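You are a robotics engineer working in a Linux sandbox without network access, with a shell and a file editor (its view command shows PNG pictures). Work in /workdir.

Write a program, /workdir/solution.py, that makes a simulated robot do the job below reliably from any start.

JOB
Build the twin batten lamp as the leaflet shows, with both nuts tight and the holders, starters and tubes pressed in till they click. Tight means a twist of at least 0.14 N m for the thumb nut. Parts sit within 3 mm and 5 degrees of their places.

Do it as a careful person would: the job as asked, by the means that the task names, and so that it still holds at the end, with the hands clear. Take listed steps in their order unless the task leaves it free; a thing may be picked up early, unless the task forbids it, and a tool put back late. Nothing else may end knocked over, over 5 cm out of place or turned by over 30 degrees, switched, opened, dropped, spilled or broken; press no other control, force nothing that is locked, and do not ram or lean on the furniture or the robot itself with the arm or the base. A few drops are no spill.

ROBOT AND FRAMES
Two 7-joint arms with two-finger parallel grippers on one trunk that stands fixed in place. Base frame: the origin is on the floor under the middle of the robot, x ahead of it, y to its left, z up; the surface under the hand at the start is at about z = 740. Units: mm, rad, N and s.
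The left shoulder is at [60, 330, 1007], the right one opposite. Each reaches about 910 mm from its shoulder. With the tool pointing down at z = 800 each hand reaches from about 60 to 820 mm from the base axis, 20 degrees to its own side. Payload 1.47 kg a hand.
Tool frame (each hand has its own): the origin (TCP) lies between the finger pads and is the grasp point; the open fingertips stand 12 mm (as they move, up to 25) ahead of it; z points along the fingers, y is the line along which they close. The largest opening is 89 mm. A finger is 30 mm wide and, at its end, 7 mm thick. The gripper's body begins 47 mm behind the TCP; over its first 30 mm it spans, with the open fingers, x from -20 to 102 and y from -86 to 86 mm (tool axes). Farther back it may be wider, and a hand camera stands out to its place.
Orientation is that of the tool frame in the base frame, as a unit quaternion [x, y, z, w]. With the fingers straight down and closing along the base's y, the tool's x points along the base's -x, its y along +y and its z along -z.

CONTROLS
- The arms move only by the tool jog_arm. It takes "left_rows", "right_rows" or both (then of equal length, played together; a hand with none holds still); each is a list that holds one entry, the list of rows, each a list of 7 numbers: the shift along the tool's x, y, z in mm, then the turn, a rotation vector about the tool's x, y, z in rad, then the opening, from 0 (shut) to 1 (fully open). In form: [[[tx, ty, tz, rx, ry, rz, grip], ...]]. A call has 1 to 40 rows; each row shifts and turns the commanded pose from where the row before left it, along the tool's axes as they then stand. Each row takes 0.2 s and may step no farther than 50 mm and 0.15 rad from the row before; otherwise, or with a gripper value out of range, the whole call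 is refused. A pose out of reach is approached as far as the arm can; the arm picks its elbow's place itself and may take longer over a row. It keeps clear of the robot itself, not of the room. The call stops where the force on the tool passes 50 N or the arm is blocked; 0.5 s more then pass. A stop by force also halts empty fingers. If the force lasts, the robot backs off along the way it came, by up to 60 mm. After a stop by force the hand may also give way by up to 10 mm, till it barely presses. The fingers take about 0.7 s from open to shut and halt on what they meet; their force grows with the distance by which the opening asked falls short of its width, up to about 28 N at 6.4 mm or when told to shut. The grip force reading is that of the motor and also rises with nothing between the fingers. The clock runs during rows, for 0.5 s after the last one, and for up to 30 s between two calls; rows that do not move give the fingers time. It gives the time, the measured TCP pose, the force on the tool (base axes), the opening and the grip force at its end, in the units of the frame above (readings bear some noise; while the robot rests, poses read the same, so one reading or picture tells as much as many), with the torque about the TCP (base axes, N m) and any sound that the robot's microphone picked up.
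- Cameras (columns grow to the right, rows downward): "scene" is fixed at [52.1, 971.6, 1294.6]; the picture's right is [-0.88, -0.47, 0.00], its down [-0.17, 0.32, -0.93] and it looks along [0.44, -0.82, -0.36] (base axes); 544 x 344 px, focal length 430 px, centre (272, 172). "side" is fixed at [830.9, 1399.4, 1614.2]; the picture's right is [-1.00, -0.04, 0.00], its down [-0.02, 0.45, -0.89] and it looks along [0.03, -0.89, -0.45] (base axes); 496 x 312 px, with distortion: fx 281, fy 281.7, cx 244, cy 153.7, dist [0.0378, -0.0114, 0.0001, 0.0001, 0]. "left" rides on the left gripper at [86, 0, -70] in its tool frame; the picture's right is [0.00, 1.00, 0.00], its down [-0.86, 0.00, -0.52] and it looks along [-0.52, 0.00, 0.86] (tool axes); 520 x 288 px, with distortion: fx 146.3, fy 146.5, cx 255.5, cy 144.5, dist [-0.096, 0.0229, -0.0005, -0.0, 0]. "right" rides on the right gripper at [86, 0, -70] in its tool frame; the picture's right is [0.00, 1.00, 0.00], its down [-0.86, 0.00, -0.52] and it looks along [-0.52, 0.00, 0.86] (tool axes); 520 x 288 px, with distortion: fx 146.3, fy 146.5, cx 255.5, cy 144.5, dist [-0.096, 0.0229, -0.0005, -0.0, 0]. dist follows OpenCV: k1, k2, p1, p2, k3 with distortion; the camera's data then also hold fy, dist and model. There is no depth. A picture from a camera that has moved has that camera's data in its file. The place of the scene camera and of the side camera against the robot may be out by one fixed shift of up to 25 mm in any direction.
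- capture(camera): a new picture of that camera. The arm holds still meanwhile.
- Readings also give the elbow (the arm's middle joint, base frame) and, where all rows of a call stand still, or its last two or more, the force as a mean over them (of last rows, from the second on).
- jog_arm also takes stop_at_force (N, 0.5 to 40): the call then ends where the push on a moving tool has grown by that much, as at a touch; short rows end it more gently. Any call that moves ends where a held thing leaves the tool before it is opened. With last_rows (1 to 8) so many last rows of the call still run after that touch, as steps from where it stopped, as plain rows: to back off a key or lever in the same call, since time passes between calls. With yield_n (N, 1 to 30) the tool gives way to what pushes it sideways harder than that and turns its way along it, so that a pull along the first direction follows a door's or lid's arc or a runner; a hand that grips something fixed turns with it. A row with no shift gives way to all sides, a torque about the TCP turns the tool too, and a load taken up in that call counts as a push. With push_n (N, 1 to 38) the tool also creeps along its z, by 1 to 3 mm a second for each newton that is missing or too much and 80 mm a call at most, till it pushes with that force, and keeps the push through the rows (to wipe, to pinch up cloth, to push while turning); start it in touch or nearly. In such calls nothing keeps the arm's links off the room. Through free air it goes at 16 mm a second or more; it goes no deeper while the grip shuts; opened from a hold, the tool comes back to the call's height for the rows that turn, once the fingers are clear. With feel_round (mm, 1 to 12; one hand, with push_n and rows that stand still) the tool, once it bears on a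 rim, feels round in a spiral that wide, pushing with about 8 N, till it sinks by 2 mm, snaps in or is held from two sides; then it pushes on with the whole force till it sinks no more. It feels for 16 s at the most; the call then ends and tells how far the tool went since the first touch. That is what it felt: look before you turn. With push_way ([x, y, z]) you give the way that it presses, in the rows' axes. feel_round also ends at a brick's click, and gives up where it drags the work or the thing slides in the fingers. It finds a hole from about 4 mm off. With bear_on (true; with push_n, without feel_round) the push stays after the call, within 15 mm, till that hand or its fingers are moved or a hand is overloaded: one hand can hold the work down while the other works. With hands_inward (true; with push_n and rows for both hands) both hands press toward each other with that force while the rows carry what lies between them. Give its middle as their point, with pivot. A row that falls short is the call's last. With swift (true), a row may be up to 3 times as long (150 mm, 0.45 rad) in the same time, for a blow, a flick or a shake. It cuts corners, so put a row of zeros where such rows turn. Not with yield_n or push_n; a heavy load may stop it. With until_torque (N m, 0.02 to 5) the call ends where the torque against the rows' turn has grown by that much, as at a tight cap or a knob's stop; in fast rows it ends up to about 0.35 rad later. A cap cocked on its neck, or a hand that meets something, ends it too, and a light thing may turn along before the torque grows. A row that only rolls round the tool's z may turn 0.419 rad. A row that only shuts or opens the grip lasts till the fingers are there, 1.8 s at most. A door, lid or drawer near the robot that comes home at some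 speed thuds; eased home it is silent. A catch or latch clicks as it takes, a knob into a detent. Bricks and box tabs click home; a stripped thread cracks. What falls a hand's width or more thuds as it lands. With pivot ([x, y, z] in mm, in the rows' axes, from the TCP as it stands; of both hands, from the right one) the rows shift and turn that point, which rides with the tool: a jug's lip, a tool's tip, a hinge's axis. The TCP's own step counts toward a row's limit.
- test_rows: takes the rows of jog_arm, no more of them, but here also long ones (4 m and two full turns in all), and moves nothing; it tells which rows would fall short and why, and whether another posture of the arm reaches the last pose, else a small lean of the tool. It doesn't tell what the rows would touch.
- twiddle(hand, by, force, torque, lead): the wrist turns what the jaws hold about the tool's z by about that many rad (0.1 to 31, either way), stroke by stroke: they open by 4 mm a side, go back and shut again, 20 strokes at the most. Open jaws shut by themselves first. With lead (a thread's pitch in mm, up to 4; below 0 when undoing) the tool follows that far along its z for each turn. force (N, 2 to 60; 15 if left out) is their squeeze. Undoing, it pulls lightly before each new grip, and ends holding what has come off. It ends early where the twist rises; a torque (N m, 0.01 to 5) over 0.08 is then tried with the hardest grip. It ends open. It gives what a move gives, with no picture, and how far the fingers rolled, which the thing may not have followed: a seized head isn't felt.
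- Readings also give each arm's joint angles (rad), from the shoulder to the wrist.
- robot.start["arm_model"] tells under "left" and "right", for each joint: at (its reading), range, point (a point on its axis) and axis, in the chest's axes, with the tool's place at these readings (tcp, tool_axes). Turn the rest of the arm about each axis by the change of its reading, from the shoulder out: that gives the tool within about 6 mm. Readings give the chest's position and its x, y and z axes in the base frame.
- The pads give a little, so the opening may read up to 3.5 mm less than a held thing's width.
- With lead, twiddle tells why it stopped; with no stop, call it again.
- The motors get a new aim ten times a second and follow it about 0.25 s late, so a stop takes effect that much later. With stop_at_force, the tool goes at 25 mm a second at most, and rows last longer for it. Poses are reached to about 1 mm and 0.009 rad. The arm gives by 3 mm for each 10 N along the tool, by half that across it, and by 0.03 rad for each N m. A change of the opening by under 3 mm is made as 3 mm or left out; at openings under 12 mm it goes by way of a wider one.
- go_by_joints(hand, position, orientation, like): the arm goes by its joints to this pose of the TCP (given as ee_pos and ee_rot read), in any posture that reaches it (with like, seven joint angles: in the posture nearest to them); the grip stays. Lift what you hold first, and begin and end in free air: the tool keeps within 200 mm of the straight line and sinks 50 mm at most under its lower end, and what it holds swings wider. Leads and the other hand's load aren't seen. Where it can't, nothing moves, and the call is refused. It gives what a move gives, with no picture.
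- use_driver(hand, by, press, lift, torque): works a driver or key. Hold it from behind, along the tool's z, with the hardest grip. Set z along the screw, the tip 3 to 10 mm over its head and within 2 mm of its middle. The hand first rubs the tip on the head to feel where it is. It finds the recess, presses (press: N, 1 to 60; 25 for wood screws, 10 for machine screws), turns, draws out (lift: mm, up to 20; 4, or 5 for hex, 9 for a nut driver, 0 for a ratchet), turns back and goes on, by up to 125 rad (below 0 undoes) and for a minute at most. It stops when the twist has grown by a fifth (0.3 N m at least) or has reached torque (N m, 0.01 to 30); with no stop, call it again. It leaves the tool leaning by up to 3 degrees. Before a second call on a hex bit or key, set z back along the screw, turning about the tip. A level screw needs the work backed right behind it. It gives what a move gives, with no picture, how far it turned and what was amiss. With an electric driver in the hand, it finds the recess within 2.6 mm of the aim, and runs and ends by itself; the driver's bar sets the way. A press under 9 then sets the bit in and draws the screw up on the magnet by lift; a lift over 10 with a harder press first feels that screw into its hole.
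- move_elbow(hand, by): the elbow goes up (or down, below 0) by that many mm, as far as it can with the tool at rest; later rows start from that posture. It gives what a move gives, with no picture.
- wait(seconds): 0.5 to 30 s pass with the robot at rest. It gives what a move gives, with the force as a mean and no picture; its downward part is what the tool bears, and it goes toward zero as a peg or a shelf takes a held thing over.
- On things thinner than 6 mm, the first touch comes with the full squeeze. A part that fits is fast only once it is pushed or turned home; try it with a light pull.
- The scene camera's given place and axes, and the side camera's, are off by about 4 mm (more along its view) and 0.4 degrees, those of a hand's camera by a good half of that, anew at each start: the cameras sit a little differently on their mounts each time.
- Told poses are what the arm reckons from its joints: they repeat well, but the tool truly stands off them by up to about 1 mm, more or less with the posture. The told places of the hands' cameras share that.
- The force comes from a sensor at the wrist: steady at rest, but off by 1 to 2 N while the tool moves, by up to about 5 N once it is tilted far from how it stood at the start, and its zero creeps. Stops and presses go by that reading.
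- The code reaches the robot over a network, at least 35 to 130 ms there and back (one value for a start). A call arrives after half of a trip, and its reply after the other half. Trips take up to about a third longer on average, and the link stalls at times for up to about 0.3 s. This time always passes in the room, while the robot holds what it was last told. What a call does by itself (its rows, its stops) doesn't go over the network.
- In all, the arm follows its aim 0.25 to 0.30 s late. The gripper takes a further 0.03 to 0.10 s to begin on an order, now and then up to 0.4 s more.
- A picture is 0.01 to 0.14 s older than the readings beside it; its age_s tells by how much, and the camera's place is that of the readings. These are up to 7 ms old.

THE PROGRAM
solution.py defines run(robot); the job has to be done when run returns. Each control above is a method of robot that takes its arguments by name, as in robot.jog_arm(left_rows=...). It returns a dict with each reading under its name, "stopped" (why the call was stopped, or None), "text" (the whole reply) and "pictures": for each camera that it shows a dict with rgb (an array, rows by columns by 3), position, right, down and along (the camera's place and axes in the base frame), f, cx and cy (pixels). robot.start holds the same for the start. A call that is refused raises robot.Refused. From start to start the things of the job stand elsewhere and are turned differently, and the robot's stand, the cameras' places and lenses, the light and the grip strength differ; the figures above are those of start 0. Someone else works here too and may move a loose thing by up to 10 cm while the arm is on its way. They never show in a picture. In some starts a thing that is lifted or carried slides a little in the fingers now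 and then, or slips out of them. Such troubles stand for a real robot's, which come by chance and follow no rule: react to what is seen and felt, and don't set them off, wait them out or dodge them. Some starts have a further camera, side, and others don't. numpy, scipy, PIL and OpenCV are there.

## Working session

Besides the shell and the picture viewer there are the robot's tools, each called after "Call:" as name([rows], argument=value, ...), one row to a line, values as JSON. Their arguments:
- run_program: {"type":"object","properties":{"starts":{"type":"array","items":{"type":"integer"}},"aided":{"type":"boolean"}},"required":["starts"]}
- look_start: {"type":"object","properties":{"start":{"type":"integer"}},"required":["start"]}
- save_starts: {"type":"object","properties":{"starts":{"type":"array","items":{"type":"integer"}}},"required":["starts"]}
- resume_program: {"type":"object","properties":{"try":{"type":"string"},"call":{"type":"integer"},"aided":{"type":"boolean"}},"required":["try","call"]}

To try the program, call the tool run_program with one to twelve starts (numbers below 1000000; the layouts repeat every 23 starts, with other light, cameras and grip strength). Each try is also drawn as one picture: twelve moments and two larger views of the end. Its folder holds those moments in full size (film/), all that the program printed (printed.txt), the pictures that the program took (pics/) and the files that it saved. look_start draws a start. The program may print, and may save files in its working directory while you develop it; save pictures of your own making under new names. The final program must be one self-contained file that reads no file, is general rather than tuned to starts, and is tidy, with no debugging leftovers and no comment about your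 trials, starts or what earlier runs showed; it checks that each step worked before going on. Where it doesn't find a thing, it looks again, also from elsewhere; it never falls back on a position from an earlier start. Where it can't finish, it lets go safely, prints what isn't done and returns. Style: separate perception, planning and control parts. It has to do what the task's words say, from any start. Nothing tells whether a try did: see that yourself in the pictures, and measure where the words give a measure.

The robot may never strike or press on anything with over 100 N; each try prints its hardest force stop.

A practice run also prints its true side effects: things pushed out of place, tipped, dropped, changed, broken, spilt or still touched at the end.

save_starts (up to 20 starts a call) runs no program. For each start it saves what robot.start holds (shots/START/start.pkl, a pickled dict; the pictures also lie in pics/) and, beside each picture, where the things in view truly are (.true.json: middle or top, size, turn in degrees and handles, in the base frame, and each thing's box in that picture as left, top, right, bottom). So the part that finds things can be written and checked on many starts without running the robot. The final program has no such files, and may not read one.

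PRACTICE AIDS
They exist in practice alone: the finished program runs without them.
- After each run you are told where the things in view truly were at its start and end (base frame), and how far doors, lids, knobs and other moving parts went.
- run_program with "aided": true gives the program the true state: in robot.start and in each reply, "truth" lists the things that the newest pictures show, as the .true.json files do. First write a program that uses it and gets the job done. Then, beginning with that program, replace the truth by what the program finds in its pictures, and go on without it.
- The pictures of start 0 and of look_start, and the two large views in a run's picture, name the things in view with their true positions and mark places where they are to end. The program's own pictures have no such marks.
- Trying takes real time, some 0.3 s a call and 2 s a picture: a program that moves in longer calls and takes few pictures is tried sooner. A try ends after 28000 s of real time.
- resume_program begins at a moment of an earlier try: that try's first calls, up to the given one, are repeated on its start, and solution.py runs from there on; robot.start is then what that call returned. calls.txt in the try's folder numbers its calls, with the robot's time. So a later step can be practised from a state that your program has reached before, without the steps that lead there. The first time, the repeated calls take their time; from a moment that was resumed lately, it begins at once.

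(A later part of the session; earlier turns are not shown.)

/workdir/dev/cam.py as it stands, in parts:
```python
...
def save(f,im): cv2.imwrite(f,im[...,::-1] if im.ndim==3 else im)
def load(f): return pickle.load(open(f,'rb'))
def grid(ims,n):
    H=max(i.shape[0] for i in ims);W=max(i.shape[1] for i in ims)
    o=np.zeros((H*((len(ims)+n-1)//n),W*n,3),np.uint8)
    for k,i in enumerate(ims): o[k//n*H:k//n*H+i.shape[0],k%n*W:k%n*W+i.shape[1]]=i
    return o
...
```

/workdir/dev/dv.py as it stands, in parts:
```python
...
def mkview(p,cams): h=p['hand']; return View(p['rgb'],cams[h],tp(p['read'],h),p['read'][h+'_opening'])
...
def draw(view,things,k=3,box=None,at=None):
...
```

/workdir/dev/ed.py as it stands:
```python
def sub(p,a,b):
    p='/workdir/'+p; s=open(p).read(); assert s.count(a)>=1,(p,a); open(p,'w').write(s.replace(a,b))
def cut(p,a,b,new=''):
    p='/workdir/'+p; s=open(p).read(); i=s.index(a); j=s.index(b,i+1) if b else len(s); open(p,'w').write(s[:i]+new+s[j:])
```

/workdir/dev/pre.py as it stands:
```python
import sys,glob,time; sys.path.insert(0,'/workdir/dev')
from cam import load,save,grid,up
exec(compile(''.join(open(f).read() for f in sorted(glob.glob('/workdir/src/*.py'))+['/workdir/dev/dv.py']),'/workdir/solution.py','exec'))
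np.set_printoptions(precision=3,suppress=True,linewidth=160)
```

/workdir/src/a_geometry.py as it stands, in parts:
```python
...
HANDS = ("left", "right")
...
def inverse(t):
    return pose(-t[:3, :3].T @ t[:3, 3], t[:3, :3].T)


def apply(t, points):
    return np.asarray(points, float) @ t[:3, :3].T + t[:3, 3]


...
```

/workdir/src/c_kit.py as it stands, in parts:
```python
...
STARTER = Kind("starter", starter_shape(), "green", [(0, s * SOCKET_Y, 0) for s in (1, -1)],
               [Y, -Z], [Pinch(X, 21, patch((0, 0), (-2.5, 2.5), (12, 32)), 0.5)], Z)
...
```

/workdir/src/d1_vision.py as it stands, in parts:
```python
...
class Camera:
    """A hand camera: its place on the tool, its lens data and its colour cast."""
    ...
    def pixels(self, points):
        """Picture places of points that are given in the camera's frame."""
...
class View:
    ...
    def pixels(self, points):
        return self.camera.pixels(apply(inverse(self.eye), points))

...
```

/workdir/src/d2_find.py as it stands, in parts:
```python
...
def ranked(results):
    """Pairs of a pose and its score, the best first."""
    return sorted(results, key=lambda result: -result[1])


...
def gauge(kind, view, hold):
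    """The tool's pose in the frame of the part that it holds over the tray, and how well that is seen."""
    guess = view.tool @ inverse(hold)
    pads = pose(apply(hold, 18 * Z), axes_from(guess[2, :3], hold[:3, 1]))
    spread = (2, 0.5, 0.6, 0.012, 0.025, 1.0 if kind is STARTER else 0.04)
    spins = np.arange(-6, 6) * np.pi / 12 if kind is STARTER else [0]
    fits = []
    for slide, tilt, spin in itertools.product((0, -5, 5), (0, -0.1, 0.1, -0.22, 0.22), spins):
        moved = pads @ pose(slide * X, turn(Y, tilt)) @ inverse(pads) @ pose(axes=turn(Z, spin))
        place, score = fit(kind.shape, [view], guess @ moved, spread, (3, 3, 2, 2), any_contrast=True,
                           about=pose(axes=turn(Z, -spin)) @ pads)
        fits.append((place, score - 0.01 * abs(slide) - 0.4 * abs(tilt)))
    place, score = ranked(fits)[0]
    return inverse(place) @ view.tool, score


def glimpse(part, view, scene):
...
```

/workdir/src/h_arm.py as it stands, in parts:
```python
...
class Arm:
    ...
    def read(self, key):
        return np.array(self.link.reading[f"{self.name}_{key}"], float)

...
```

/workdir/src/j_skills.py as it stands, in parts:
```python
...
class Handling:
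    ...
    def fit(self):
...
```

Call:
run_program(starts=[81,82,83,84,85,86,88,89,90,91,101,116])

```text
start 81: the program ran to its end; ended at 1309 s after 600 calls; force stops 0; side effects: none; picture: runs/022_start81/film.png
truly, at the start (base frame, mm): lamp driver middle [497.0, 354.0, 767.0], turned 140.0 degrees; thumb nut middle [688.0, 300.0, 763.0], turned 19.0 degrees; thumb nut middle [599.0, 229.0, 763.0], turned -178.0 degrees; tube holder middle [423.0, -83.0, 756.0], turned -180.0 degrees; tube holder middle [404.0, -252.0, 747.0], turned -74.0 degrees; tube holder middle [545.0, -468.0, 761.0], turned -62.0 degrees; tube holder middle [538.0, -336.0, 761.0], turned 70.0 degrees; starter middle [687.0, -276.0, 764.0], turned -156.0 degrees; starter middle [622.0, -287.0, 764.0], turned 107.0 degrees; light tube middle [668.0, -40.0, 770.0], turned -90.0 degrees; light tube middle [720.0, -40.0, 770.0], turned -90.0 degrees; batten tray middle [545.0, -40.0, 767.0], turned -90.0 degrees; batten kit board middle [600.0, -40.0, 755.0], turned -90.0 degrees; batten leaflet middle [870.0, -40.0, 873.0], turned -90.0 degrees
truly, at the end (base frame, mm): lamp driver middle [546.0, -40.0, 781.0], turned -90.0 degrees; thumb nut middle [546.0, -94.0, 790.0], turned -177.0 degrees; thumb nut middle [546.0, 14.0, 790.0], turned 54.0 degrees; tube holder middle [592.0, 113.0, 782.0], turned 90.0 degrees; tube holder middle [500.0, -193.0, 783.0], turned -90.0 degrees; tube holder middle [592.0, -193.0, 782.0], turned -90.0 degrees; tube holder middle [500.0, 113.0, 783.0], turned 90.0 degrees; starter middle [546.0, -152.0, 781.0], turned 90.0 degrees; starter middle [546.0, 72.0, 781.0], turned 91.0 degrees; light tube middle [500.0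, -40.0, 795.0], turned 90.0 degrees; light tube middle [592.0, -40.0, 795.0], turned 90.0 degrees
Fitted: lamp driver.
Fitted: thumb nut.
Fitted: thumb nut.
Fitted: tube holder.
Fitted: tube holder.
Fitted: tube holder.
Setback: the fingers can get at no tube holder.
Fitted: tube holder.
Fitted: starter.
Fitted: starter.
Fitted: light tube.
Fitted: light tube.
The lamp is built.

start 82: the program ran to its end; ended at 1363 s after 576 calls; force stops 0; side effects: none; picture: runs/022_start82/film.png
truly, at the start (base frame, mm): lamp driver middle [486.0, 317.0, 767.0], turned -132.0 degrees; thumb nut middle [564.0, 291.0, 763.0], turned 179.0 degrees; thumb nut middle [594.0, 416.0, 763.0], turned 146.0 degrees; tube holder middle [409.0, 59.0, 747.0], turned -20.0 degrees; tube holder middle [535.0, -243.0, 761.0], turned 78.0 degrees; tube holder middle [443.0, -29.0, 761.0], turned -144.0 degrees; tube holder middle [423.0, -373.0, 755.0], turned -153.0 degrees; starter middle [640.0, -200.0, 764.0], turned 153.0 degrees; starter middle [552.0, -328.0, 764.0], turned 175.0 degrees; light tube middle [668.0, 60.0, 770.0], turned -90.0 degrees; light tube middle [720.0, 60.0, 770.0], turned -90.0 degrees; batten tray middle [545.0, 60.0, 767.0], turned -90.0 degrees; batten kit board middle [600.0, 60.0, 755.0], turned -90.0 degrees
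truly, at the end (base frame, mm): lamp driver middle [546.0, 60.0, 781.0], turned 90.0 degrees; thumb nut middle [546.0, 114.0, 790.0], turned 105.0 degrees; thumb nut middle [546.0, 6.0, 790.0], turned -112.0 degrees; tube holder middle [500.0, 213.0, 782.0], turned 90.0 degrees; tube holder middle [592.0, -93.0, 783.0], turned -90.0 degrees; tube holder middle [592.0, 213.0, 783.0], turned 90.0 degrees; tube holder middle [500.0, -93.0, 783.0], turned -90.0 degrees; starter middle [546.0, -52.0, 781.0], turned -90.0 degrees; starter middle [546.0, 172.0, 781.0], turned -87.0 degrees; light tube middle [500.0, 60.0, 795.0], turned -90.0 degrees; light tube middle [592.0, 60.0, 795.0], turned -90.0 degrees
Setback: the lamp driver is not where it was.
Fitted: lamp driver.
Fitted: thumb nut.
Fitted: thumb nut.
Fitted: tube holder.
Fitted: tube holder.
Fitted: tube holder.
Fitted: tube holder.
Fitted: starter.
Fitted: starter.
Fitted: light tube.
Fitted: light tube.
The lamp is built.

start 83: the program ran to its end; ended at 1214 s after 560 calls; force stops 0; side effects: none; picture: runs/022_start83/film.png
truly, at the start (base frame, mm): lamp driver middle [467.0, 301.0, 764.0], turned -31.0 degrees; thumb nut middle [603.0, 285.0, 763.0], turned 116.0 degrees; thumb nut middle [656.0, 403.0, 763.0], turned -173.0 degrees; tube holder middle [458.0, -7.0, 747.0], turned -38.0 degrees; tube holder middle [475.0, -250.0, 757.0], turned -180.0 degrees; tube holder middle [456.0, -62.0, 747.0], turned -170.0 degrees; tube holder middle [503.0, -325.0, 761.0], turned 80.0 degrees; starter middle [630.0, -191.0, 764.0], turned 165.0 degrees; starter middle [681.0, -244.0, 764.0], turned 109.0 degrees; light tube middle [718.0, 10.0, 770.0], turned -90.0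 degrees; light tube middle [770.0, 10.0, 770.0], turned -90.0 degrees; batten tray middle [595.0, 10.0, 767.0], turned -90.0 degrees; batten kit board middle [650.0, 10.0, 755.0], turned -90.0 degrees
truly, at the end (base frame, mm): lamp driver middle [596.0, 11.0, 781.0], turned 90.0 degrees; thumb nut middle [596.0, 64.0, 790.0], turned 104.0 degrees; thumb nut middle [596.0, -44.0, 790.0], turned -170.0 degrees; tube holder middle [550.0, 163.0, 783.0], turned 90.0 degrees; tube holder middle [642.0, -143.0, 783.0], turned -90.0 degrees; tube holder middle [642.0, 163.0, 783.0], turned 92.0 degrees; tube holder middle [550.0, -143.0, 783.0], turned -90.0 degrees; starter middle [596.0, 122.0, 781.0], turned -89.0 degrees; starter middle [596.0, -102.0, 781.0], turned 88.0 degrees; light tube middle [550.0, 10.0, 795.0], turned -90.0 degrees; light tube middle [642.0, 10.0, 795.0], turned -90.0 degrees
Fitted: lamp driver.
Fitted: thumb nut.
Fitted: thumb nut.
Fitted: tube holder.
Fitted: tube holder.
Fitted: tube holder.
Fitted: tube holder.
Fitted: starter.
Fitted: starter.
Setback: the left hand lost its part.
Fitted: light tube.
Fitted: light tube.
The lamp is built.

start 84: the program ran to its end; ended at 1521 s after 700 calls; force stops 0; side effects: none; picture: runs/022_start84/film.png
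truly, at the start (base frame, mm): lamp driver middle [514.0, 426.0, 767.0], turned -75.0 degrees; thumb nut middle [727.0, 294.0, 763.0], turned 8.0 degrees; thumb nut middle [679.0, 385.0, 763.0], turned -139.0 degrees; tube holder middle [542.0, -258.0, 761.0], turned 110.0 degrees; tube holder middle [428.0, -207.0, 758.0], turned -180.0 degrees; tube holder middle [463.0, -163.0, 761.0], turned -102.0 degrees; tube holder middle [441.0, -325.0, 761.0], turned 140.0 degrees; starter middle [572.0, -297.0, 764.0], turned 20.0 degrees; starter middle [575.0, -148.0, 764.0], turned 77.0 degrees; light tube middle [668.0, 60.0, 770.0], turned -90.0 degrees; light tube middle [720.0, 60.0, 770.0], turned -90.0 degrees; batten tray middle [545.0, 60.0, 767.0], turned -90.0 degrees; batten kit board middle [600.0, 60.0, 755.0], turned -90.0 degrees
truly, at the end (base frame, mm): lamp driver middle [546.0, 60.0, 781.0], turned -90.0 degrees; thumb nut middle [545.0, 114.0, 790.0], turned 42.0 degrees; thumb nut middle [545.0, 6.0, 790.0], turned -128.0 degrees; tube holder middle [592.0, -93.0, 783.0], turned -90.0 degrees; tube holder middle [500.0, 213.0, 782.0], turned 90.0 degrees; tube holder middle [592.0, 213.0, 783.0], turned 90.0 degrees; tube holder middle [500.0, -93.0, 783.0], turned -91.0 degrees; starter middle [545.0, 172.0, 781.0], turned -91.0 degrees; starter middle [545.0, -52.0, 781.0], turned 90.0 degrees; light tube middle [499.0, 60.0, 795.0], turned -90.0 degrees; light tube middle [591.0, 60.0, 795.0], turned -90.0 degrees
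Fitted: lamp driver.
Fitted: thumb nut.
Fitted: thumb nut.
Fitted: tube holder.
Fitted: tube holder.
Fitted: tube holder.
Fitted: tube holder.
Setback: the fingers do not get round the starter.
Setback: the fingers do not get round the starter.
Fitted: starter.
Fitted: starter.
Fitted: light tube.
Fitted: light tube.
The lamp is built.

start 85: the program ran to its end; ended at 1243 s after 543 calls; force stops 0; side effects: none; picture: runs/022_start85/film.png
truly, at the start (base frame, mm): lamp driver middle [564.0, 406.0, 767.0], turned -176.0 degrees; thumb nut middle [647.0, 515.0, 763.0], turned -168.0 degrees; thumb nut middle [747.0, 495.0, 763.0], turned -116.0 degrees; tube holder middle [503.0, -86.0, 747.0], turned 157.0 degrees; tube holder middle [566.0, -168.0, 761.0], turned -96.0 degrees; tube holder middle [542.0, -26.0, 761.0], turned -113.0 degrees; tube holder middle [512.0, -216.0, 747.0], turned 36.0 degrees; starter middle [763.0, -180.0, 764.0], turned -128.0 degrees; starter middle [687.0, -236.0, 764.0], turned -2.0 degrees; light tube middle [768.0, 110.0, 770.0], turned -90.0 degrees; light tube middle [820.0, 110.0, 770.0], turned -90.0 degrees; batten tray middle [645.0, 110.0, 767.0], turned -90.0 degrees; batten kit board middle [700.0, 110.0, 755.0], turned -90.0 degrees
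truly, at the end (base frame, mm): lamp driver middle [646.0, 110.0, 781.0], turned -90.0 degrees; thumb nut middle [646.0, 164.0, 790.0], turned 68.0 degrees; thumb nut middle [646.0, 56.0, 790.0], turned -166.0 degrees; tube holder middle [692.0, 263.0, 783.0], turned 90.0 degrees; tube holder middle [692.0, -43.0, 783.0], turned -90.0 degrees; tube holder middle [600.0, 263.0, 782.0], turned 91.0 degrees; tube holder middle [600.0, -43.0, 783.0], turned -90.0 degrees; starter middle [646.0, 222.0, 781.0], turned -90.0 degrees; starter middle [646.0, -2.0, 781.0], turned -91.0 degrees; light tube middle [600.0, 110.0, 795.0], turned 90.0 degrees; light tube middle [692.0, 110.0, 795.0], turned -90.0 degrees
Fitted: lamp driver.
Fitted: thumb nut.
Fitted: thumb nut.
Fitted: tube holder.
Fitted: tube holder.
Fitted: tube holder.
Fitted: tube holder.
Fitted: starter.
Setback: the starter is not where it was.
Fitted: starter.
Fitted: light tube.
Fitted: light tube.
The lamp is built.

start 86: the program ran to its end; ended at 1625 s after 804 calls; force stops 0; side effects: none; picture: runs/022_start86/film.png
truly, at the start (base frame, mm): lamp driver middle [417.0, 437.0, 764.0], turned -40.0 degrees; thumb nut middle [641.0, 365.0, 764.0], turned -95.0 degrees; thumb nut middle [701.0, 365.0, 764.0], turned 143.0 degrees; tube holder middle [411.0, 55.0, 747.0], turned 1.0 degrees; tube holder middle [469.0, -177.0, 761.0], turned -79.0 degrees; tube holder middle [398.0, -189.0, 747.0], turned -141.0 degrees; tube holder middle [459.0, -296.0, 761.0], turned 140.0 degrees; starter middle [623.0, -200.0, 765.0], turned 94.0 degrees; starter middle [694.0, -195.0, 765.0], turned 173.0 degrees; light tube middle [668.0, 110.0, 770.0], turned -90.0 degrees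; light tube middle [720.0, 110.0, 770.0], turned -90.0 degrees; batten tray middle [545.0, 110.0, 767.0], turned -90.0 degrees; batten kit board middle [600.0, 110.0, 755.0], turned -90.0 degrees
truly, at the end (base frame, mm): lamp driver middle [546.0, 110.0, 781.0], turned 90.0 degrees; thumb nut middle [545.0, 56.0, 790.0], turned -157.0 degrees; thumb nut middle [545.0, 164.0, 790.0], turned 105.0 degrees; tube holder middle [500.0, 263.0, 782.0], turned 90.0 degrees; tube holder middle [592.0, 263.0, 783.0], turned 90.0 degrees; tube holder middle [592.0, -43.0, 783.0], turned -90.0 degrees; tube holder middle [500.0, -43.0, 783.0], turned -91.0 degrees; starter middle [545.0, -2.0, 781.0], turned -88.0 degrees; starter middle [546.0, 223.0, 781.0], turned 90.0 degrees; light tube middle [499.0, 110.0, 795.0], turned -90.0 degrees; light tube middle [591.0, 110.0, 795.0], turned -90.0 degrees
Setback: the left hand lost its part.
Fitted: lamp driver.
Setback: the left arm was stopped: stopped (left hand): the held thing left the tool; the commanded pose is now the measured one.
Fitted: thumb nut.
Fitted: thumb nut.
Fitted: tube holder.
Fitted: tube holder.
Fitted: tube holder.
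Fitted: tube holder.
Setback: the right arm was stopped: stopped (right hand): the held thing left the tool; the commanded pose is now the measured one.
Setback: the starter does not go into its seat.
Fitted: starter.
Fitted: starter.
Fitted: light tube.
Fitted: light tube.
The lamp is built.

start 88: the program ran to its end; ended at 1369 s after 594 calls; force stops 0; side effects: none; picture: runs/022_start88/film.png
truly, at the start (base frame, mm): lamp driver middle [507.0, 135.0, 762.0], turned 56.0 degrees; thumb nut middle [751.0, 294.0, 763.0], turned 52.0 degrees; thumb nut middle [708.0, 370.0, 763.0], turned 124.0 degrees; tube holder middle [550.0, -312.0, 761.0], turned -157.0 degrees; tube holder middle [516.0, -83.0, 753.0], turned -157.0 degrees; tube holder middle [570.0, -373.0, 761.0], turned 87.0 degrees; tube holder middle [546.0, -137.0, 761.0], turned -160.0 degrees; starter middle [750.0, -352.0, 764.0], turned 137.0 degrees; starter middle [683.0, -213.0, 764.0], turned 92.0 degrees; light tube middle [768.0, 10.0, 770.0], turned -90.0 degrees; light tube middle [820.0, 10.0, 770.0], turned -90.0 degrees
truly, at the end (base frame, mm): lamp driver middle [646.0, 10.0, 781.0], turned -90.0 degrees; thumb nut middle [646.0, 64.0, 790.0], turned 105.0 degrees; thumb nut middle [646.0, -44.0, 790.0], turned 176.0 degrees; tube holder middle [600.0, -143.0, 783.0], turned -90.0 degrees; tube holder middle [600.0, 163.0, 783.0], turned 91.0 degrees; tube holder middle [692.0, -143.0, 783.0], turned -90.0 degrees; tube holder middle [692.0, 163.0, 783.0], turned 89.0 degrees; starter middle [646.0, 122.0, 781.0], turned -88.0 degrees; starter middle [646.0, -102.0, 781.0], turned -90.0 degrees; light tube middle [600.0, 10.0, 795.0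], turned -90.0 degrees; light tube middle [692.0, 10.0, 795.0], turned -90.0 degrees
Fitted: lamp driver.
Fitted: thumb nut.
Setback: the thumb nut sits badly in the fingers.
Fitted: thumb nut.
Fitted: tube holder.
Fitted: tube holder.
Fitted: tube holder.
Fitted: tube holder.
Fitted: starter.
Fitted: starter.
Fitted: light tube.
Fitted: light tube.
The lamp is built.

start 89: the program ran to its end; ended at 1426 s after 640 calls; force stops 0; side effects: none; picture: runs/022_start89/film.png
truly, at the start (base frame, mm): lamp driver middle [517.0, 250.0, 767.0], turned 36.0 degrees; thumb nut middle [766.0, 249.0, 764.0], turned -139.0 degrees; thumb nut middle [654.0, 246.0, 764.0], turned 145.0 degrees; tube holder middle [461.0, -80.0, 747.0], turned -46.0 degrees; tube holder middle [456.0, -196.0, 747.0], turned -85.0 degrees; tube holder middle [581.0, -318.0, 761.0], turned -92.0 degrees; tube holder middle [511.0, -247.0, 761.0], turned -123.0 degrees; starter middle [734.0, -308.0, 765.0], turned 141.0 degrees; starter middle [651.0, -212.0, 765.0], turned 173.0 degrees; light tube middle [718.0, 10.0, 770.0], turned -90.0 degrees; light tube middle [770.0, 10.0, 770.0], turned -90.0 degrees; batten tray middle [595.0, 10.0, 767.0], turned -90.0 degrees
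truly, at the end (base frame, mm): lamp driver middle [596.0, 9.0, 781.0], turned 90.0 degrees; thumb nut middle [595.0, -45.0, 790.0], turned -125.0 degrees; thumb nut middle [595.0, 63.0, 790.0], turned 101.0 degrees; tube holder middle [550.0, 162.0, 783.0], turned 90.0 degrees; tube holder middle [642.0, 162.0, 783.0], turned 90.0 degrees; tube holder middle [550.0, -144.0, 783.0], turned 90.0 degrees; tube holder middle [642.0, -144.0, 783.0], turned -90.0 degrees; starter middle [596.0, -103.0, 781.0], turned 90.0 degrees; starter middle [595.0, 121.0, 781.0], turned -87.0 degrees; light tube middle [549.0, 9.0, 795.0], turned -90.0 degrees; light tube middle [641.0, 9.0, 795.0], turned -90.0 degrees
Fitted: lamp driver.
Fitted: thumb nut.
Fitted: thumb nut.
Fitted: tube holder.
Fitted: tube holder.
Setback: the right arm was stopped: stopped (right hand): the held thing left the tool; the commanded pose is now the measured one.
Fitted: tube holder.
Fitted: tube holder.
Fitted: starter.
Setback: the left hand lost its part.
Fitted: starter.
Fitted: light tube.
Fitted: light tube.
The lamp is built.

start 90: the program ran to its end; ended at 1349 s after 603 calls; force stops 0; side effects: none; picture: runs/022_start90/film.png
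truly, at the start (base frame, mm): lamp driver middle [521.0, 327.0, 767.0], turned -101.0 degrees; thumb nut middle [614.0, 473.0, 764.0], turned -56.0 degrees; thumb nut middle [639.0, 390.0, 764.0], turned 25.0 degrees; tube holder middle [509.0, -313.0, 761.0], turned -128.0 degrees; tube holder middle [593.0, -338.0, 761.0], turned -52.0 degrees; tube holder middle [455.0, -45.0, 747.0], turned 166.0 degrees; tube holder middle [500.0, -271.0, 761.0], turned -152.0 degrees; starter middle [700.0, -188.0, 765.0], turned 99.0 degrees; starter middle [748.0, -234.0, 765.0], turned -106.0 degrees; light tube middle [718.0, 60.0, 770.0], turned -90.0 degrees; light tube middle [770.0, 60.0, 770.0], turned -90.0 degrees; batten tray middle [595.0, 60.0, 767.0], turned -90.0 degrees; batten kit board middle [650.0, 60.0, 755.0], turned -90.0 degrees
truly, at the end (base frame, mm): lamp driver middle [596.0, 60.0, 781.0], turned -90.0 degrees; thumb nut middle [596.0, 6.0, 790.0], turned 179.0 degrees; thumb nut middle [595.0, 114.0, 790.0], turned 99.0 degrees; tube holder middle [642.0, -93.0, 783.0], turned -90.0 degrees; tube holder middle [550.0, -93.0, 783.0], turned -90.0 degrees; tube holder middle [550.0, 213.0, 783.0], turned 90.0 degrees; tube holder middle [642.0, 213.0, 783.0], turned 91.0 degrees; starter middle [596.0, -52.0, 781.0], turned -89.0 degrees; starter middle [595.0, 172.0, 781.0], turned 90.0 degrees; light tube middle [550.0, 60.0, 795.0], turned -90.0 degrees; light tube middle [642.0, 60.0, 795.0], turned -90.0 degrees
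Fitted: lamp driver.
Fitted: thumb nut.
Fitted: thumb nut.
Fitted: tube holder.
Fitted: tube holder.
Fitted: tube holder.
Fitted: tube holder.
Fitted: starter.
Fitted: starter.
Fitted: light tube.
Fitted: light tube.
The lamp is built.

start 91: the program ran to its end; ended at 1379 s after 581 calls; force stops 0; side effects: none; picture: runs/022_start91/film.png
truly, at the start (base frame, mm): lamp driver middle [486.0, 346.0, 767.0], turned -73.0 degrees; thumb nut middle [674.0, 248.0, 764.0], turned -127.0 degrees; thumb nut middle [598.0, 436.0, 762.0], turned 131.0 degrees; tube holder middle [492.0, -77.0, 761.0], turned 170.0 degrees; tube holder middle [515.0, -396.0, 761.0], turned -95.0 degrees; tube holder middle [456.0, -283.0, 747.0], turned -53.0 degrees; tube holder middle [463.0, -204.0, 747.0], turned -105.0 degrees; starter middle [621.0, -203.0, 765.0], turned -170.0 degrees; starter middle [686.0, -332.0, 765.0], turned 174.0 degrees; light tube middle [718.0, 10.0, 770.0], turned -90.0 degrees; light tube middle [770.0, 10.0, 770.0], turned -90.0 degrees; batten tray middle [595.0, 10.0, 767.0], turned -90.0 degrees; batten kit board middle [650.0, 10.0, 755.0], turned -90.0 degrees
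truly, at the end (base frame, mm): lamp driver middle [595.0, 9.0, 781.0], turned -90.0 degrees; thumb nut middle [595.0, -44.0, 790.0], turned -135.0 degrees; thumb nut middle [595.0, 64.0, 790.0], turned 100.0 degrees; tube holder middle [641.0, -143.0, 783.0], turned -89.0 degrees; tube holder middle [550.0, 163.0, 783.0], turned 90.0 degrees; tube holder middle [549.0, -143.0, 783.0], turned -90.0 degrees; tube holder middle [642.0, 163.0, 782.0], turned 90.0 degrees; starter middle [596.0, 122.0, 781.0], turned 90.0 degrees; starter middle [595.0, -102.0, 781.0], turned -90.0 degrees; light tube middle [549.0, 10.0, 795.0], turned -90.0 degrees; light tube middle [641.0, 10.0, 795.0], turned -90.0 degrees
Fitted: lamp driver.
Fitted: thumb nut.
Fitted: thumb nut.
Fitted: tube holder.
Fitted: tube holder.
Fitted: tube holder.
Fitted: tube holder.
Fitted: starter.
Fitted: starter.
Fitted: light tube.
Fitted: light tube.
The lamp is built.

start 101: the program ran to its end; ended at 1434 s after 662 calls; force stops 0; side effects: none; picture: runs/022_start101/film.png
truly, at the start (base frame, mm): lamp driver middle [556.0, 326.0, 767.0], turned -105.0 degrees; thumb nut middle [730.0, 292.0, 763.0], turned 6.0 degrees; thumb nut middle [647.0, 254.0, 763.0], turned -172.0 degrees; tube holder middle [497.0, -117.0, 761.0], turned -163.0 degrees; tube holder middle [459.0, -185.0, 752.0], turned -179.0 degrees; tube holder middle [525.0, -412.0, 761.0], turned -141.0 degrees; tube holder middle [467.0, -235.0, 747.0], turned -75.0 degrees; starter middle [736.0, -306.0, 764.0], turned -139.0 degrees; starter middle [596.0, -365.0, 764.0], turned 77.0 degrees; light tube middle [718.0, 10.0, 770.0], turned -90.0 degrees; light tube middle [770.0, 10.0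, 770.0], turned -90.0 degrees; batten tray middle [595.0, 10.0, 767.0], turned -90.0 degrees; batten kit board middle [650.0, 10.0, 755.0], turned -90.0 degrees
truly, at the end (base frame, mm): lamp driver middle [596.0, 9.0, 781.0], turned 90.0 degrees; thumb nut middle [596.0, -44.0, 790.0], turned -126.0 degrees; thumb nut middle [596.0, 64.0, 790.0], turned 107.0 degrees; tube holder middle [550.0, 163.0, 783.0], turned 90.0 degrees; tube holder middle [550.0, -143.0, 783.0], turned 90.0 degrees; tube holder middle [642.0, -143.0, 783.0], turned -88.0 degrees; tube holder middle [642.0, 163.0, 783.0], turned 90.0 degrees; starter middle [596.0, -102.0, 781.0], turned 90.0 degrees; starter middle [596.0, 122.0, 781.0], turned -90.0 degrees; light tube middle [550.0, 10.0, 795.0], turned -90.0 degrees; light tube middle [642.0, 10.0, 795.0], turned -90.0 degrees
Fitted: lamp driver.
Fitted: thumb nut.
Fitted: thumb nut.
Fitted: tube holder.
Fitted: tube holder.
Fitted: tube holder.
Setback: the right arm was stopped: stopped (right hand): the held thing left the tool; the commanded pose is now the measured one.
Setback: the tube holder is not where it was.
Fitted: tube holder.
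Fitted: starter.
Setback: the starter sits badly in the fingers.
Fitted: starter.
Fitted: light tube.
Fitted: light tube.
The lamp is built.

start 116: the program ran to its end; ended at 1329 s after 580 calls; force stops 0; side effects: none; picture: runs/022_start116/film.png
truly, at the start (base frame, mm): lamp driver middle [489.0, 355.0, 767.0], turned 57.0 degrees; thumb nut middle [663.0, 431.0, 763.0], turned 98.0 degrees; thumb nut middle [707.0, 319.0, 763.0], turned -171.0 degrees; tube holder middle [492.0, -163.0, 761.0], turned -96.0 degrees; tube holder middle [466.0, -55.0, 753.0], turned -180.0 degrees; tube holder middle [501.0, -259.0, 761.0], turned 146.0 degrees; tube holder middle [504.0, -322.0, 761.0], turned 153.0 degrees; starter middle [677.0, -371.0, 764.0], turned 116.0 degrees; starter middle [707.0, -312.0, 764.0], turned 92.0 degrees; light tube middle [718.0, 10.0, 770.0], turned -90.0 degrees; light tube middle [770.0, 10.0, 770.0], turned -90.0 degrees; batten tray middle [595.0, 10.0, 767.0], turned -90.0 degrees; batten kit board middle [650.0, 10.0, 755.0], turned -90.0 degrees
truly, at the end (base frame, mm): lamp driver middle [596.0, 9.0, 781.0], turned 90.0 degrees; thumb nut middle [596.0, 64.0, 790.0], turned 97.0 degrees; thumb nut middle [596.0, -44.0, 790.0], turned -127.0 degrees; tube holder middle [550.0, 163.0, 783.0], turned 90.0 degrees; tube holder middle [642.0, 163.0, 783.0], turned 89.0 degrees; tube holder middle [642.0, -143.0, 783.0], turned -91.0 degrees; tube holder middle [550.0, -143.0, 783.0], turned -91.0 degrees; starter middle [596.0, 122.0, 781.0], turned 94.0 degrees; starter middle [596.0, -102.0, 781.0], turned -93.0 degrees; light tube middle [550.0, 10.0, 795.0], turned -90.0 degrees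; light tube middle [642.0, 10.0, 795.0], turned -90.0 degrees
Fitted: lamp driver.
Fitted: thumb nut.
Fitted: thumb nut.
Fitted: tube holder.
Fitted: tube holder.
Fitted: tube holder.
Fitted: tube holder.
Setback: the starter is not where it was.
Fitted: starter.
Fitted: starter.
Fitted: light tube.
Fitted: light tube.
The lamp is built.
```

```bash
cd /workdir; cp solution.py dev/solution_run022.py; ls runs/022_start116 runs/022_start116/film | head -40; ls runs/022_start116/pics | tail -4; head -c 600 runs/022_start116/calls.txt; grep -rl "truly, at the end" runs/022_start116 | head
```

```text
runs/022_start116:
calls.txt
film
film.png
pics
printed.txt
solution.py

runs/022_start116/film:
00_0s.png
01_24s.png
02_63s.png
03_88s.png
04_139s.png
05_182s.png
06_362s.png
07_499s.png
08_749s.png
09_960s.png
10_1254s.png
11_1329s.png
626_left.json
626_left.png
628_left.json
628_left.png
1 3.4 s go_by_joints
2 7.8 s go_by_joints
3 7.9 s capture
4 10.8 s go_by_joints
5 10.8 s capture
6 12.8 s go_by_joints
7 14.8 s go_by_joints
8 14.9 s capture
9 16.6 s go_by_joints
10 18.6 s go_by_joints
11 18.6 s capture
12 21.4 s go_by_joints
13 24.1 s go_by_joints
14 26.0 s go_by_joints
15 28.6 s go_by_joints
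16 28.6 s capture
17 30.8 s go_by_joints
18 33.0 s go_by_joints
19 33.0 s capture
20 34.8 s go_by_joints
21 37.4 s go_by_joints
22 37.4 s capture
23 41.5 s go_by_joints
24 41.5 s capture
25 43.3 s go_by_joints
26 43.4 s capture
27 44.9 s go_by_joints
28 47.1 s go_by_joints
29 48.5 s go_
```

View /workdir/runs/022_start116/film.png

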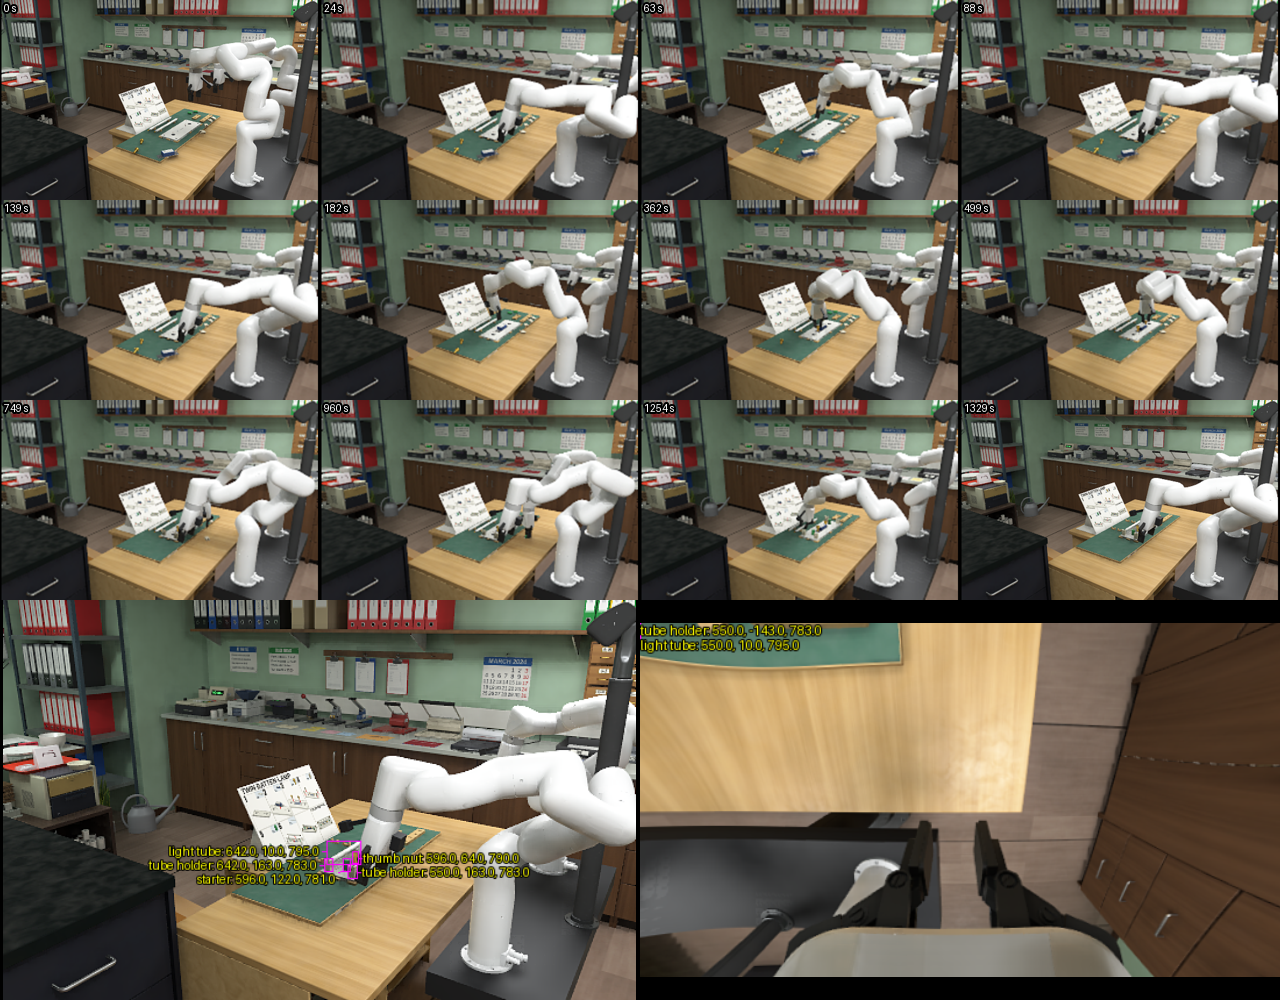

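```bash
cd /workdir && cat dev/t_g3.py; cat dev/x.sh; cat dev/hook*.py | head -90; grep -h -A9 "== starter .* (0" runs/018_start2[579]/log.txt | grep "gauge\|check" | cut -c1-160 | head
```

```text
exec(open('/workdir/dev/pre.py').read())
K={k.name:k for k in STEPS}; ims=[]
for d in sorted(glob.glob('/workdir/runs/'+sys.argv[1])):
    cams={}
    for h in HANDS:
        c,T=load(f'{d}/cal_{h}.pkl'); cams[h]=Camera.__new__(Camera); cams[h].__dict__.update(c)
    for f in sorted(glob.glob(d+'/cap_*.pkl')):
        p=load(f); t=p['tag']
        if not isinstance(t,tuple) or t[0]!='hover' or sys.argv[2] not in t[1]: continue
        k=K[t[1]]; v=mkview(p,cams); h,sc=gauge(k,v,t[2]); T=v.tool@inverse(h)
        im=draw(v,[(k.shape,T,True)],k=7,box=130); raw=draw(v,[],k=7,box=130,at=v.pixels(apply(T,k.shape.corners)).mean(0)); cv2.putText(im,'%s %s %.2f'%(d[-2:],f[-8:-4],sc),(2,14),0,.5,(255,255,0),1); ims+=[im,raw]
        print(d[-2:],f[-8:-4],round(sc,2),untwist(t[2]@inverse(h))*[1,1,1,57,57,57],'closing line in part frame',h[:3,1],'tilt',np.degrees(np.arccos(-h[2,2])).round())
save('/tmp/a.png',grid(ims,6))
cd /workdir; cat src/*.py dev/hook.py "$@" > solution.py

# ---- development hook ----
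import pickle, time, traceback
np.set_printoptions(precision=2, suppress=True, linewidth=200)
class Spy:
    def __init__(s, r):
        s.r=r; s.Refused=r.Refused; s.start=r.start; s.last=r.start; s.n=0; s.truth=r.start.get('truth'); s.tag=''; s.log=open('spy.txt','w'); s.log2=open('log.txt','w'); s.t0=time.time()
    def __getattr__(s, name):
        def f(**k):
            s.n+=1
            try: r=getattr(s.r,name)(**k)
            except s.Refused as e: print(s.n,name,'REFUSED',e,file=s.log,flush=True); raise
            if name=='capture':
                h=k['camera']; d=dict(r['pictures'][h]); d['read']={a:v for a,v in s.last.items() if a not in('pictures','arm_model')}; d['truth']=s.truth=r.get('truth'); d['hand']=h; d['tag']=s.tag
                pickle.dump(d,open(f'cap_{s.n:04d}.pkl','wb')); print(s.n,'capture',h,file=s.log,flush=True)
            else:
                s.last=r; h=k.get('hand') or ('left' if 'left_rows' in k else 'right')
                o={a:v for a,v in k.items() if a not in('hand','position','orientation','like') and 'rows' not in a}
                if 'like' in k: o['dq']=round(float(np.abs(np.array(k['like'])-r[h+'_joint angles']).max()),2); o['q']=r[h+'_joint angles']
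                x=[x[:140] for x in r['text'].split('chest axes')[1].split('\n')[1:] if 'head pan' not in x]
                print(s.n,name[:4],h[0],r['time'],'rt%d'%(time.time()-s.t0),r[h+'_ee_pos'],'F',r[h+'_wrist_force'],'w',r[h+'_opening'],o or '',x or '',file=s.log,flush=True)
                for y in x:
                    if 'heard' in y and y.strip()!='heard: snap': log('SOUND',y)
            return r
        return f
def log(*a):
    print(SPY.n,'t%d'%SPY.last['time'],*a,file=SPY.log2,flush=True)
    if a[0]=='SETBACK':
        tb=a[1].__traceback__; c=tb.tb_frame.f_locals['self'].cell; sc=c.scene
        while tb.tb_next: tb=tb.tb_next
        L={k:v for k,v in tb.tb_frame.f_locals.items() if isinstance(v,np.ndarray)}; P=lambda l:[(p.kind.name,p.pose,p.seat) for p in l]
        if sc: pickle.dump(dict(L=L,tray=sc.tray,board=sc.board,loose=P(sc.loose),fitted=P(sc.fitted),failed=sc.failed,read={k:v for k,v in SPY.last.items() if k!='pictures'}),open(f'set_{SPY.n}.pkl','wb'))
def tag(*a): SPY.tag=a if len(a)>1 else a[0]
def dev_truth(part):
    T=[t for t in SPY.truth or [] if t['name']==part.kind.name]
    if T: t=min(T,key=lambda t:np.linalg.norm(np.array(t['centre'])-part.middle)); return t['centre'],t['yaw'],t['tilt']
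def dev_cal(cell):
    for h,a in cell.arms.items(): pickle.dump((a.camera.__dict__,shifted(cell.scene.tray,-a.offset)),open(f'cal_{h}.pkl','wb'))
real_run=run
def run(robot):
    global SPY
    SPY=Spy(robot)
    try: real_run(SPY)
    except Exception: log('CRASH',traceback.format_exc()[-900:]); print('CRASH')
    finally: log('END real %d'%(time.time()-SPY.t0))
737 t1383 gauge 0.85 [ 0.36 -0.08  0.16 -0.23 -0.31 -9.46] ([682.0, -100.0, 840.0], -98.0, 1)
760 t1415 check 0.63 ([645.0, -102.0, 781.0], -89.0, 0)
623 t1244 gauge 0.8 [-0.58 -1.02  0.24 -1.16  0.14 -1.15] ([634.0, 58.0, 841.0], -91.0, 2)
644 t1273 check 0.53 ([595.0, 71.0, 781.0], -89.0, 0)
750 t1561 gauge 0.8 [ 0.01  0.08 -0.05 -0.2  -0.2  -7.91] ([639.0, -151.0, 841.0], -94.0, 0)
654 t1269 gauge 0.88 [ 0.29  0.79  0.16  0.16 -0.25 -0.24] ([635.0, 210.0, 841.0], -89.0, 1)
678 t1307 check 0.59 ([595.0, 223.0, 781.0], -89.0, 0)
729 t1483 gauge 0.69 [  0.07   0.19   0.2    0.1    0.12 -10.02] ([628.0, -3.0, 840.0], 82.0, 1)
750 t1514 check 0.55 ([596.0, -1.0, 781.0], 92.0, 0)
```

```bash
cd /workdir && cat dev/pre.py | head -30; cat > dev/t_yaw.py <<'E'
exec(open('/workdir/dev/pre.py').read())
from multiprocessing import Pool
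w=lambda a:(a+90)%180-90
def yaw(T): return w(np.degrees(np.arctan2(T[1,0],T[0,0])))
def tr(p,at):
    T=[t for t in p['truth'] or [] if t['name']=='starter']
    if not T: return np.nan
    t=min(T,key=lambda t:np.linalg.norm(np.array(t['centre'])-at))
    return w(t['yaw']-90) if np.linalg.norm(np.array(t['centre'])-at)<20 else np.nan
def one(d):
    cams={}; out=[]; row=None
    for h in HANDS:
        c,T=load(f'{d}/cal_{h}.pkl'); cams[h]=Camera.__new__(Camera); cams[h].__dict__.update(c)
    vs=[]
    for f in sorted(glob.glob(d+'/cap_*.pkl')):
        p=load(f); t=p['tag']
        if not isinstance(t,tuple) or t[1]!='starter': continue
        v=mkview(p,cams)
        if t[0]=='hover' and v.opening<30:
            h,sc=gauge(STARTER,v,t[2]); T=v.tool@inverse(h); row=[d[14:],f[-8:-4],sc,yaw(T),tr(p,apply(T,STARTER.middle))]; vs=[]
        elif t[0]=='seat' and row and len(row)==5:
            h,sc=gauge(STARTER,v,t[2]); T=v.tool@inverse(h); row+=[yaw(T),tr(p,apply(T,STARTER.middle))]
        elif t[0]=='check' and row and len(row)==7:
            vs.append(v)
            if len(vs)==2:
                T,sc=fit(STARTER.shape,vs,t[2],(1.5,1.5,3,0.02,0.02,0.1),(4,3,2,2),(),True)
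                out.append(row+[yaw(T),tr(p,apply(T,STARTER.middle))]); row=None
    return out
R=sum(Pool(8).map(one,sorted(sum((glob.glob('/workdir/runs/'+a) for a in sys.argv[1:]),[]))),[])
A=np.array([r[2:] for r in R]); rms=lambda x:np.sqrt(np.nanmean(x**2)).round(2)
print(len(A),'gauge err',rms(A[:,1]-A[:,2]),'seat gauge err',rms(A[:,3]-A[:,4]),'true at seat',rms(A[:,4]),'true end',rms(A[:,6]),'end-seat',rms(A[:,6]-A[:,4]),'check err',rms(A[:,5]-A[:,6]),'check',rms(A[:,5]))
for r,a in zip(R,A):
    if np.nanmax(np.abs(a[3:]))>=2.5: print(r[0],r[1],a.round(1))
E
OMP_NUM_THREADS=1 python3 dev/t_yaw.py '01[5-8]_start*' 2>&1 | tail -30
```

```text
import sys,glob,time; sys.path.insert(0,'/workdir/dev')
from cam import load,save,grid,up
exec(compile(''.join(open(f).read() for f in sorted(glob.glob('/workdir/src/*.py'))+['/workdir/dev/dv.py']),'/workdir/solution.py','exec'))
np.set_printoptions(precision=3,suppress=True,linewidth=160)
multiprocessing.pool.RemoteTraceback: 
"""
Traceback (most recent call last):
  File "/workdir/dev/t_yaw.py", line 13, in one
    c,T=load(f'{d}/cal_{h}.pkl'); cams[h]=Camera.__new__(Camera); cams[h].__dict__.update(c)
        ~~~~^^^^^^^^^^^^^^^^^^^^
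  File "/workdir/dev/cam.py", line 25, in load
    def load(f): return pickle.load(open(f,'rb'))
                                    ~~~~^^^^^^^^
FileNotFoundError: [Errno 2] No such file or directory: '/workdir/runs/015_start1/cal_left.pkl'
"""

The above exception was the direct cause of the following exception:

Traceback (most recent call last):
  File "/workdir/dev/t_yaw.py", line 29, in <module>
    R=sum(Pool(8).map(one,sorted(sum((glob.glob('/workdir/runs/'+a) for a in sys.argv[1:]),[]))),[])
          ~~~~~~~~~~~^^^^^^^^^^^^^^^^^^^^^^^^^^^^^^^^^^^^^^^^^^^^^^^^^^^^^^^^^^^^^^^^^^^^^^^^^^^
FileNotFoundError: [Errno 2] No such file or directory: '/workdir/runs/015_start1/cal_left.pkl'
```

```bash
cd /workdir; cmp solution.py dev/solution_run022.py && echo same; ls runs/*/cal_left.pkl | cut -d/ -f2 | cut -c1-3 | uniq -c; OMP_NUM_THREADS=1 python3 dev/t_yaw.py '01[6-8]_start*' 2>&1 | tail -30 | cut -c1-200
```

```text
same
      2 008
      1 012
      3 013
      4 014
     12 016
     10 017
     12 018
     12 019
     12 020
     12 021
33 gauge err 1.76 seat gauge err 0.89 true at seat 1.6 true end 1.6 end-seat 0.76 check err 0.46 check 1.52
016_start10 0413 [ 0.6  2.   2.   0.3  0.  -1.9 -3. ]
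016_start10 0489 [ 0.8  5.3  7.  -0.5 -2.  -2.8 -3. ]
016_start3 0483 [ 0.7 10.2  7.  -1.5 -2.  -2.6 -3. ]
016_start9 0388 [ 0.8 -3.1 -7.  -1.3 -4.  -2.9 -3. ]
017_start22 0515 [0.8 4.1 6.  2.2 3.  2.4 2. ]
018_start27 0750 [ 0.8 -8.2 -4.   3.   4.   4.1  4. ]
```

```bash
cd /workdir && cat > dev/t_yaw2.py <<'E'
exec(open('/workdir/dev/pre.py').read())
ims=[]
for d,n in (('016_start3',483),('016_start9',388),('018_start27',750)):
    d='/workdir/runs/'+d; cams={}
    for h in HANDS:
        c,T=load(f'{d}/cal_{h}.pkl'); cams[h]=Camera.__new__(Camera); cams[h].__dict__.update(c)
    fs=[f for f in sorted(glob.glob(d+'/cap_*.pkl')) if int(f[-8:-4])>=n][:2]
    for f in fs:
        p=load(f); t=p['tag']; v=mkview(p,cams); h,sc=gauge(STARTER,v,t[2]); T=v.tool@inverse(h)
        ims+=[draw(v,[(STARTER.shape,T,True)],k=7,box=140),draw(v,[],k=7,box=140,at=v.pixels(apply(T,STARTER.shape.corners)).mean(0))]
save('/tmp/a.png',grid(ims,4))
E
OMP_NUM_THREADS=1 python3 dev/t_yaw2.py
```

```text
(no output)
```

View /tmp/a.png

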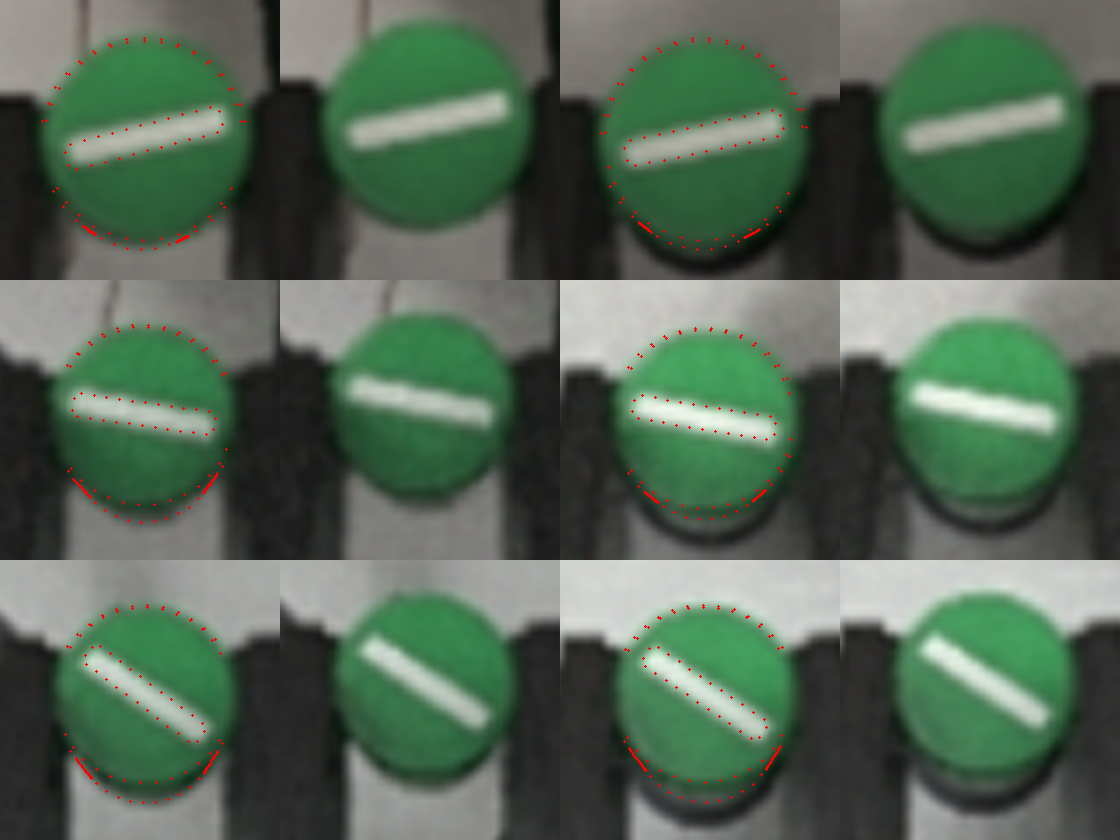

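```bash
cd /workdir && python3 - <<'E'
exec(open('/workdir/dev/ed.py').read())
sub('src/d2_find.py',"""    place, score = ranked(fits)[0]
    return inverse(place) @ view.tool, score""","""    place, score = ranked(fits)[0]
    if kind is STARTER:    # the score hardly tells the last degrees of its spin
        place, _ = fit(kind.shape, [view], place, (0.1, 0.1, 0.1, 1e-3, 1e-3, 0.2), (2, 2, 2), any_contrast=True)
    return inverse(place) @ view.tool, score""")
E
OMP_NUM_THREADS=1 python3 dev/t_yaw.py '01[6-8]_start*' 2>&1 | tail -12 | cut -c1-200; OMP_NUM_THREADS=1 python3 dev/t_yaw.py '019_start*' '02[01]_start*' 2>&1 | tail -14 | cut -c1-200
```

```text
33 gauge err 0.44 seat gauge err 0.53 true at seat 1.6 true end 1.6 end-seat 0.76 check err 0.46 check 1.52
016_start10 0413 [ 0.6  2.   2.   0.4  0.  -1.9 -3. ]
016_start10 0489 [ 0.8  6.9  7.  -2.7 -2.  -2.8 -3. ]
016_start3 0483 [ 0.7  7.6  7.  -1.6 -2.  -2.6 -3. ]
016_start9 0388 [ 0.8 -6.3 -7.  -3.6 -4.  -2.9 -3. ]
017_start22 0515 [0.8 6.5 6.  3.1 3.  2.4 2. ]
018_start27 0750 [ 0.8 -4.5 -4.   3.8  4.   4.1  4. ]
/workdir/dev/t_yaw.py:30: RuntimeWarning: Mean of empty slice
  A=np.array([r[2:] for r in R]); rms=lambda x:np.sqrt(np.nanmean(x**2)).round(2)
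72 gauge err nan seat gauge err nan true at seat nan true end nan end-seat nan check err nan check 1.21
019_start46 0431 [0.8 4.5 nan 2.5 nan 1.  nan]
019_start49 0482 [ 0.7 14.4  nan  0.   nan -3.6  nan]
019_start52 0431 [0.7 0.8 nan 2.7 nan 2.3 nan]
019_start57 0456 [ 0.9  4.1  nan  1.1  nan -2.5  nan]
020_start64 0446 [0.7 1.3 nan 2.8 nan 2.5 nan]
020_start65 0458 [  0.7 -22.9   nan  -3.7   nan  -2.7   nan]
020_start67 0424 [ 0.7 -0.3  nan  2.3  nan  2.5  nan]
```

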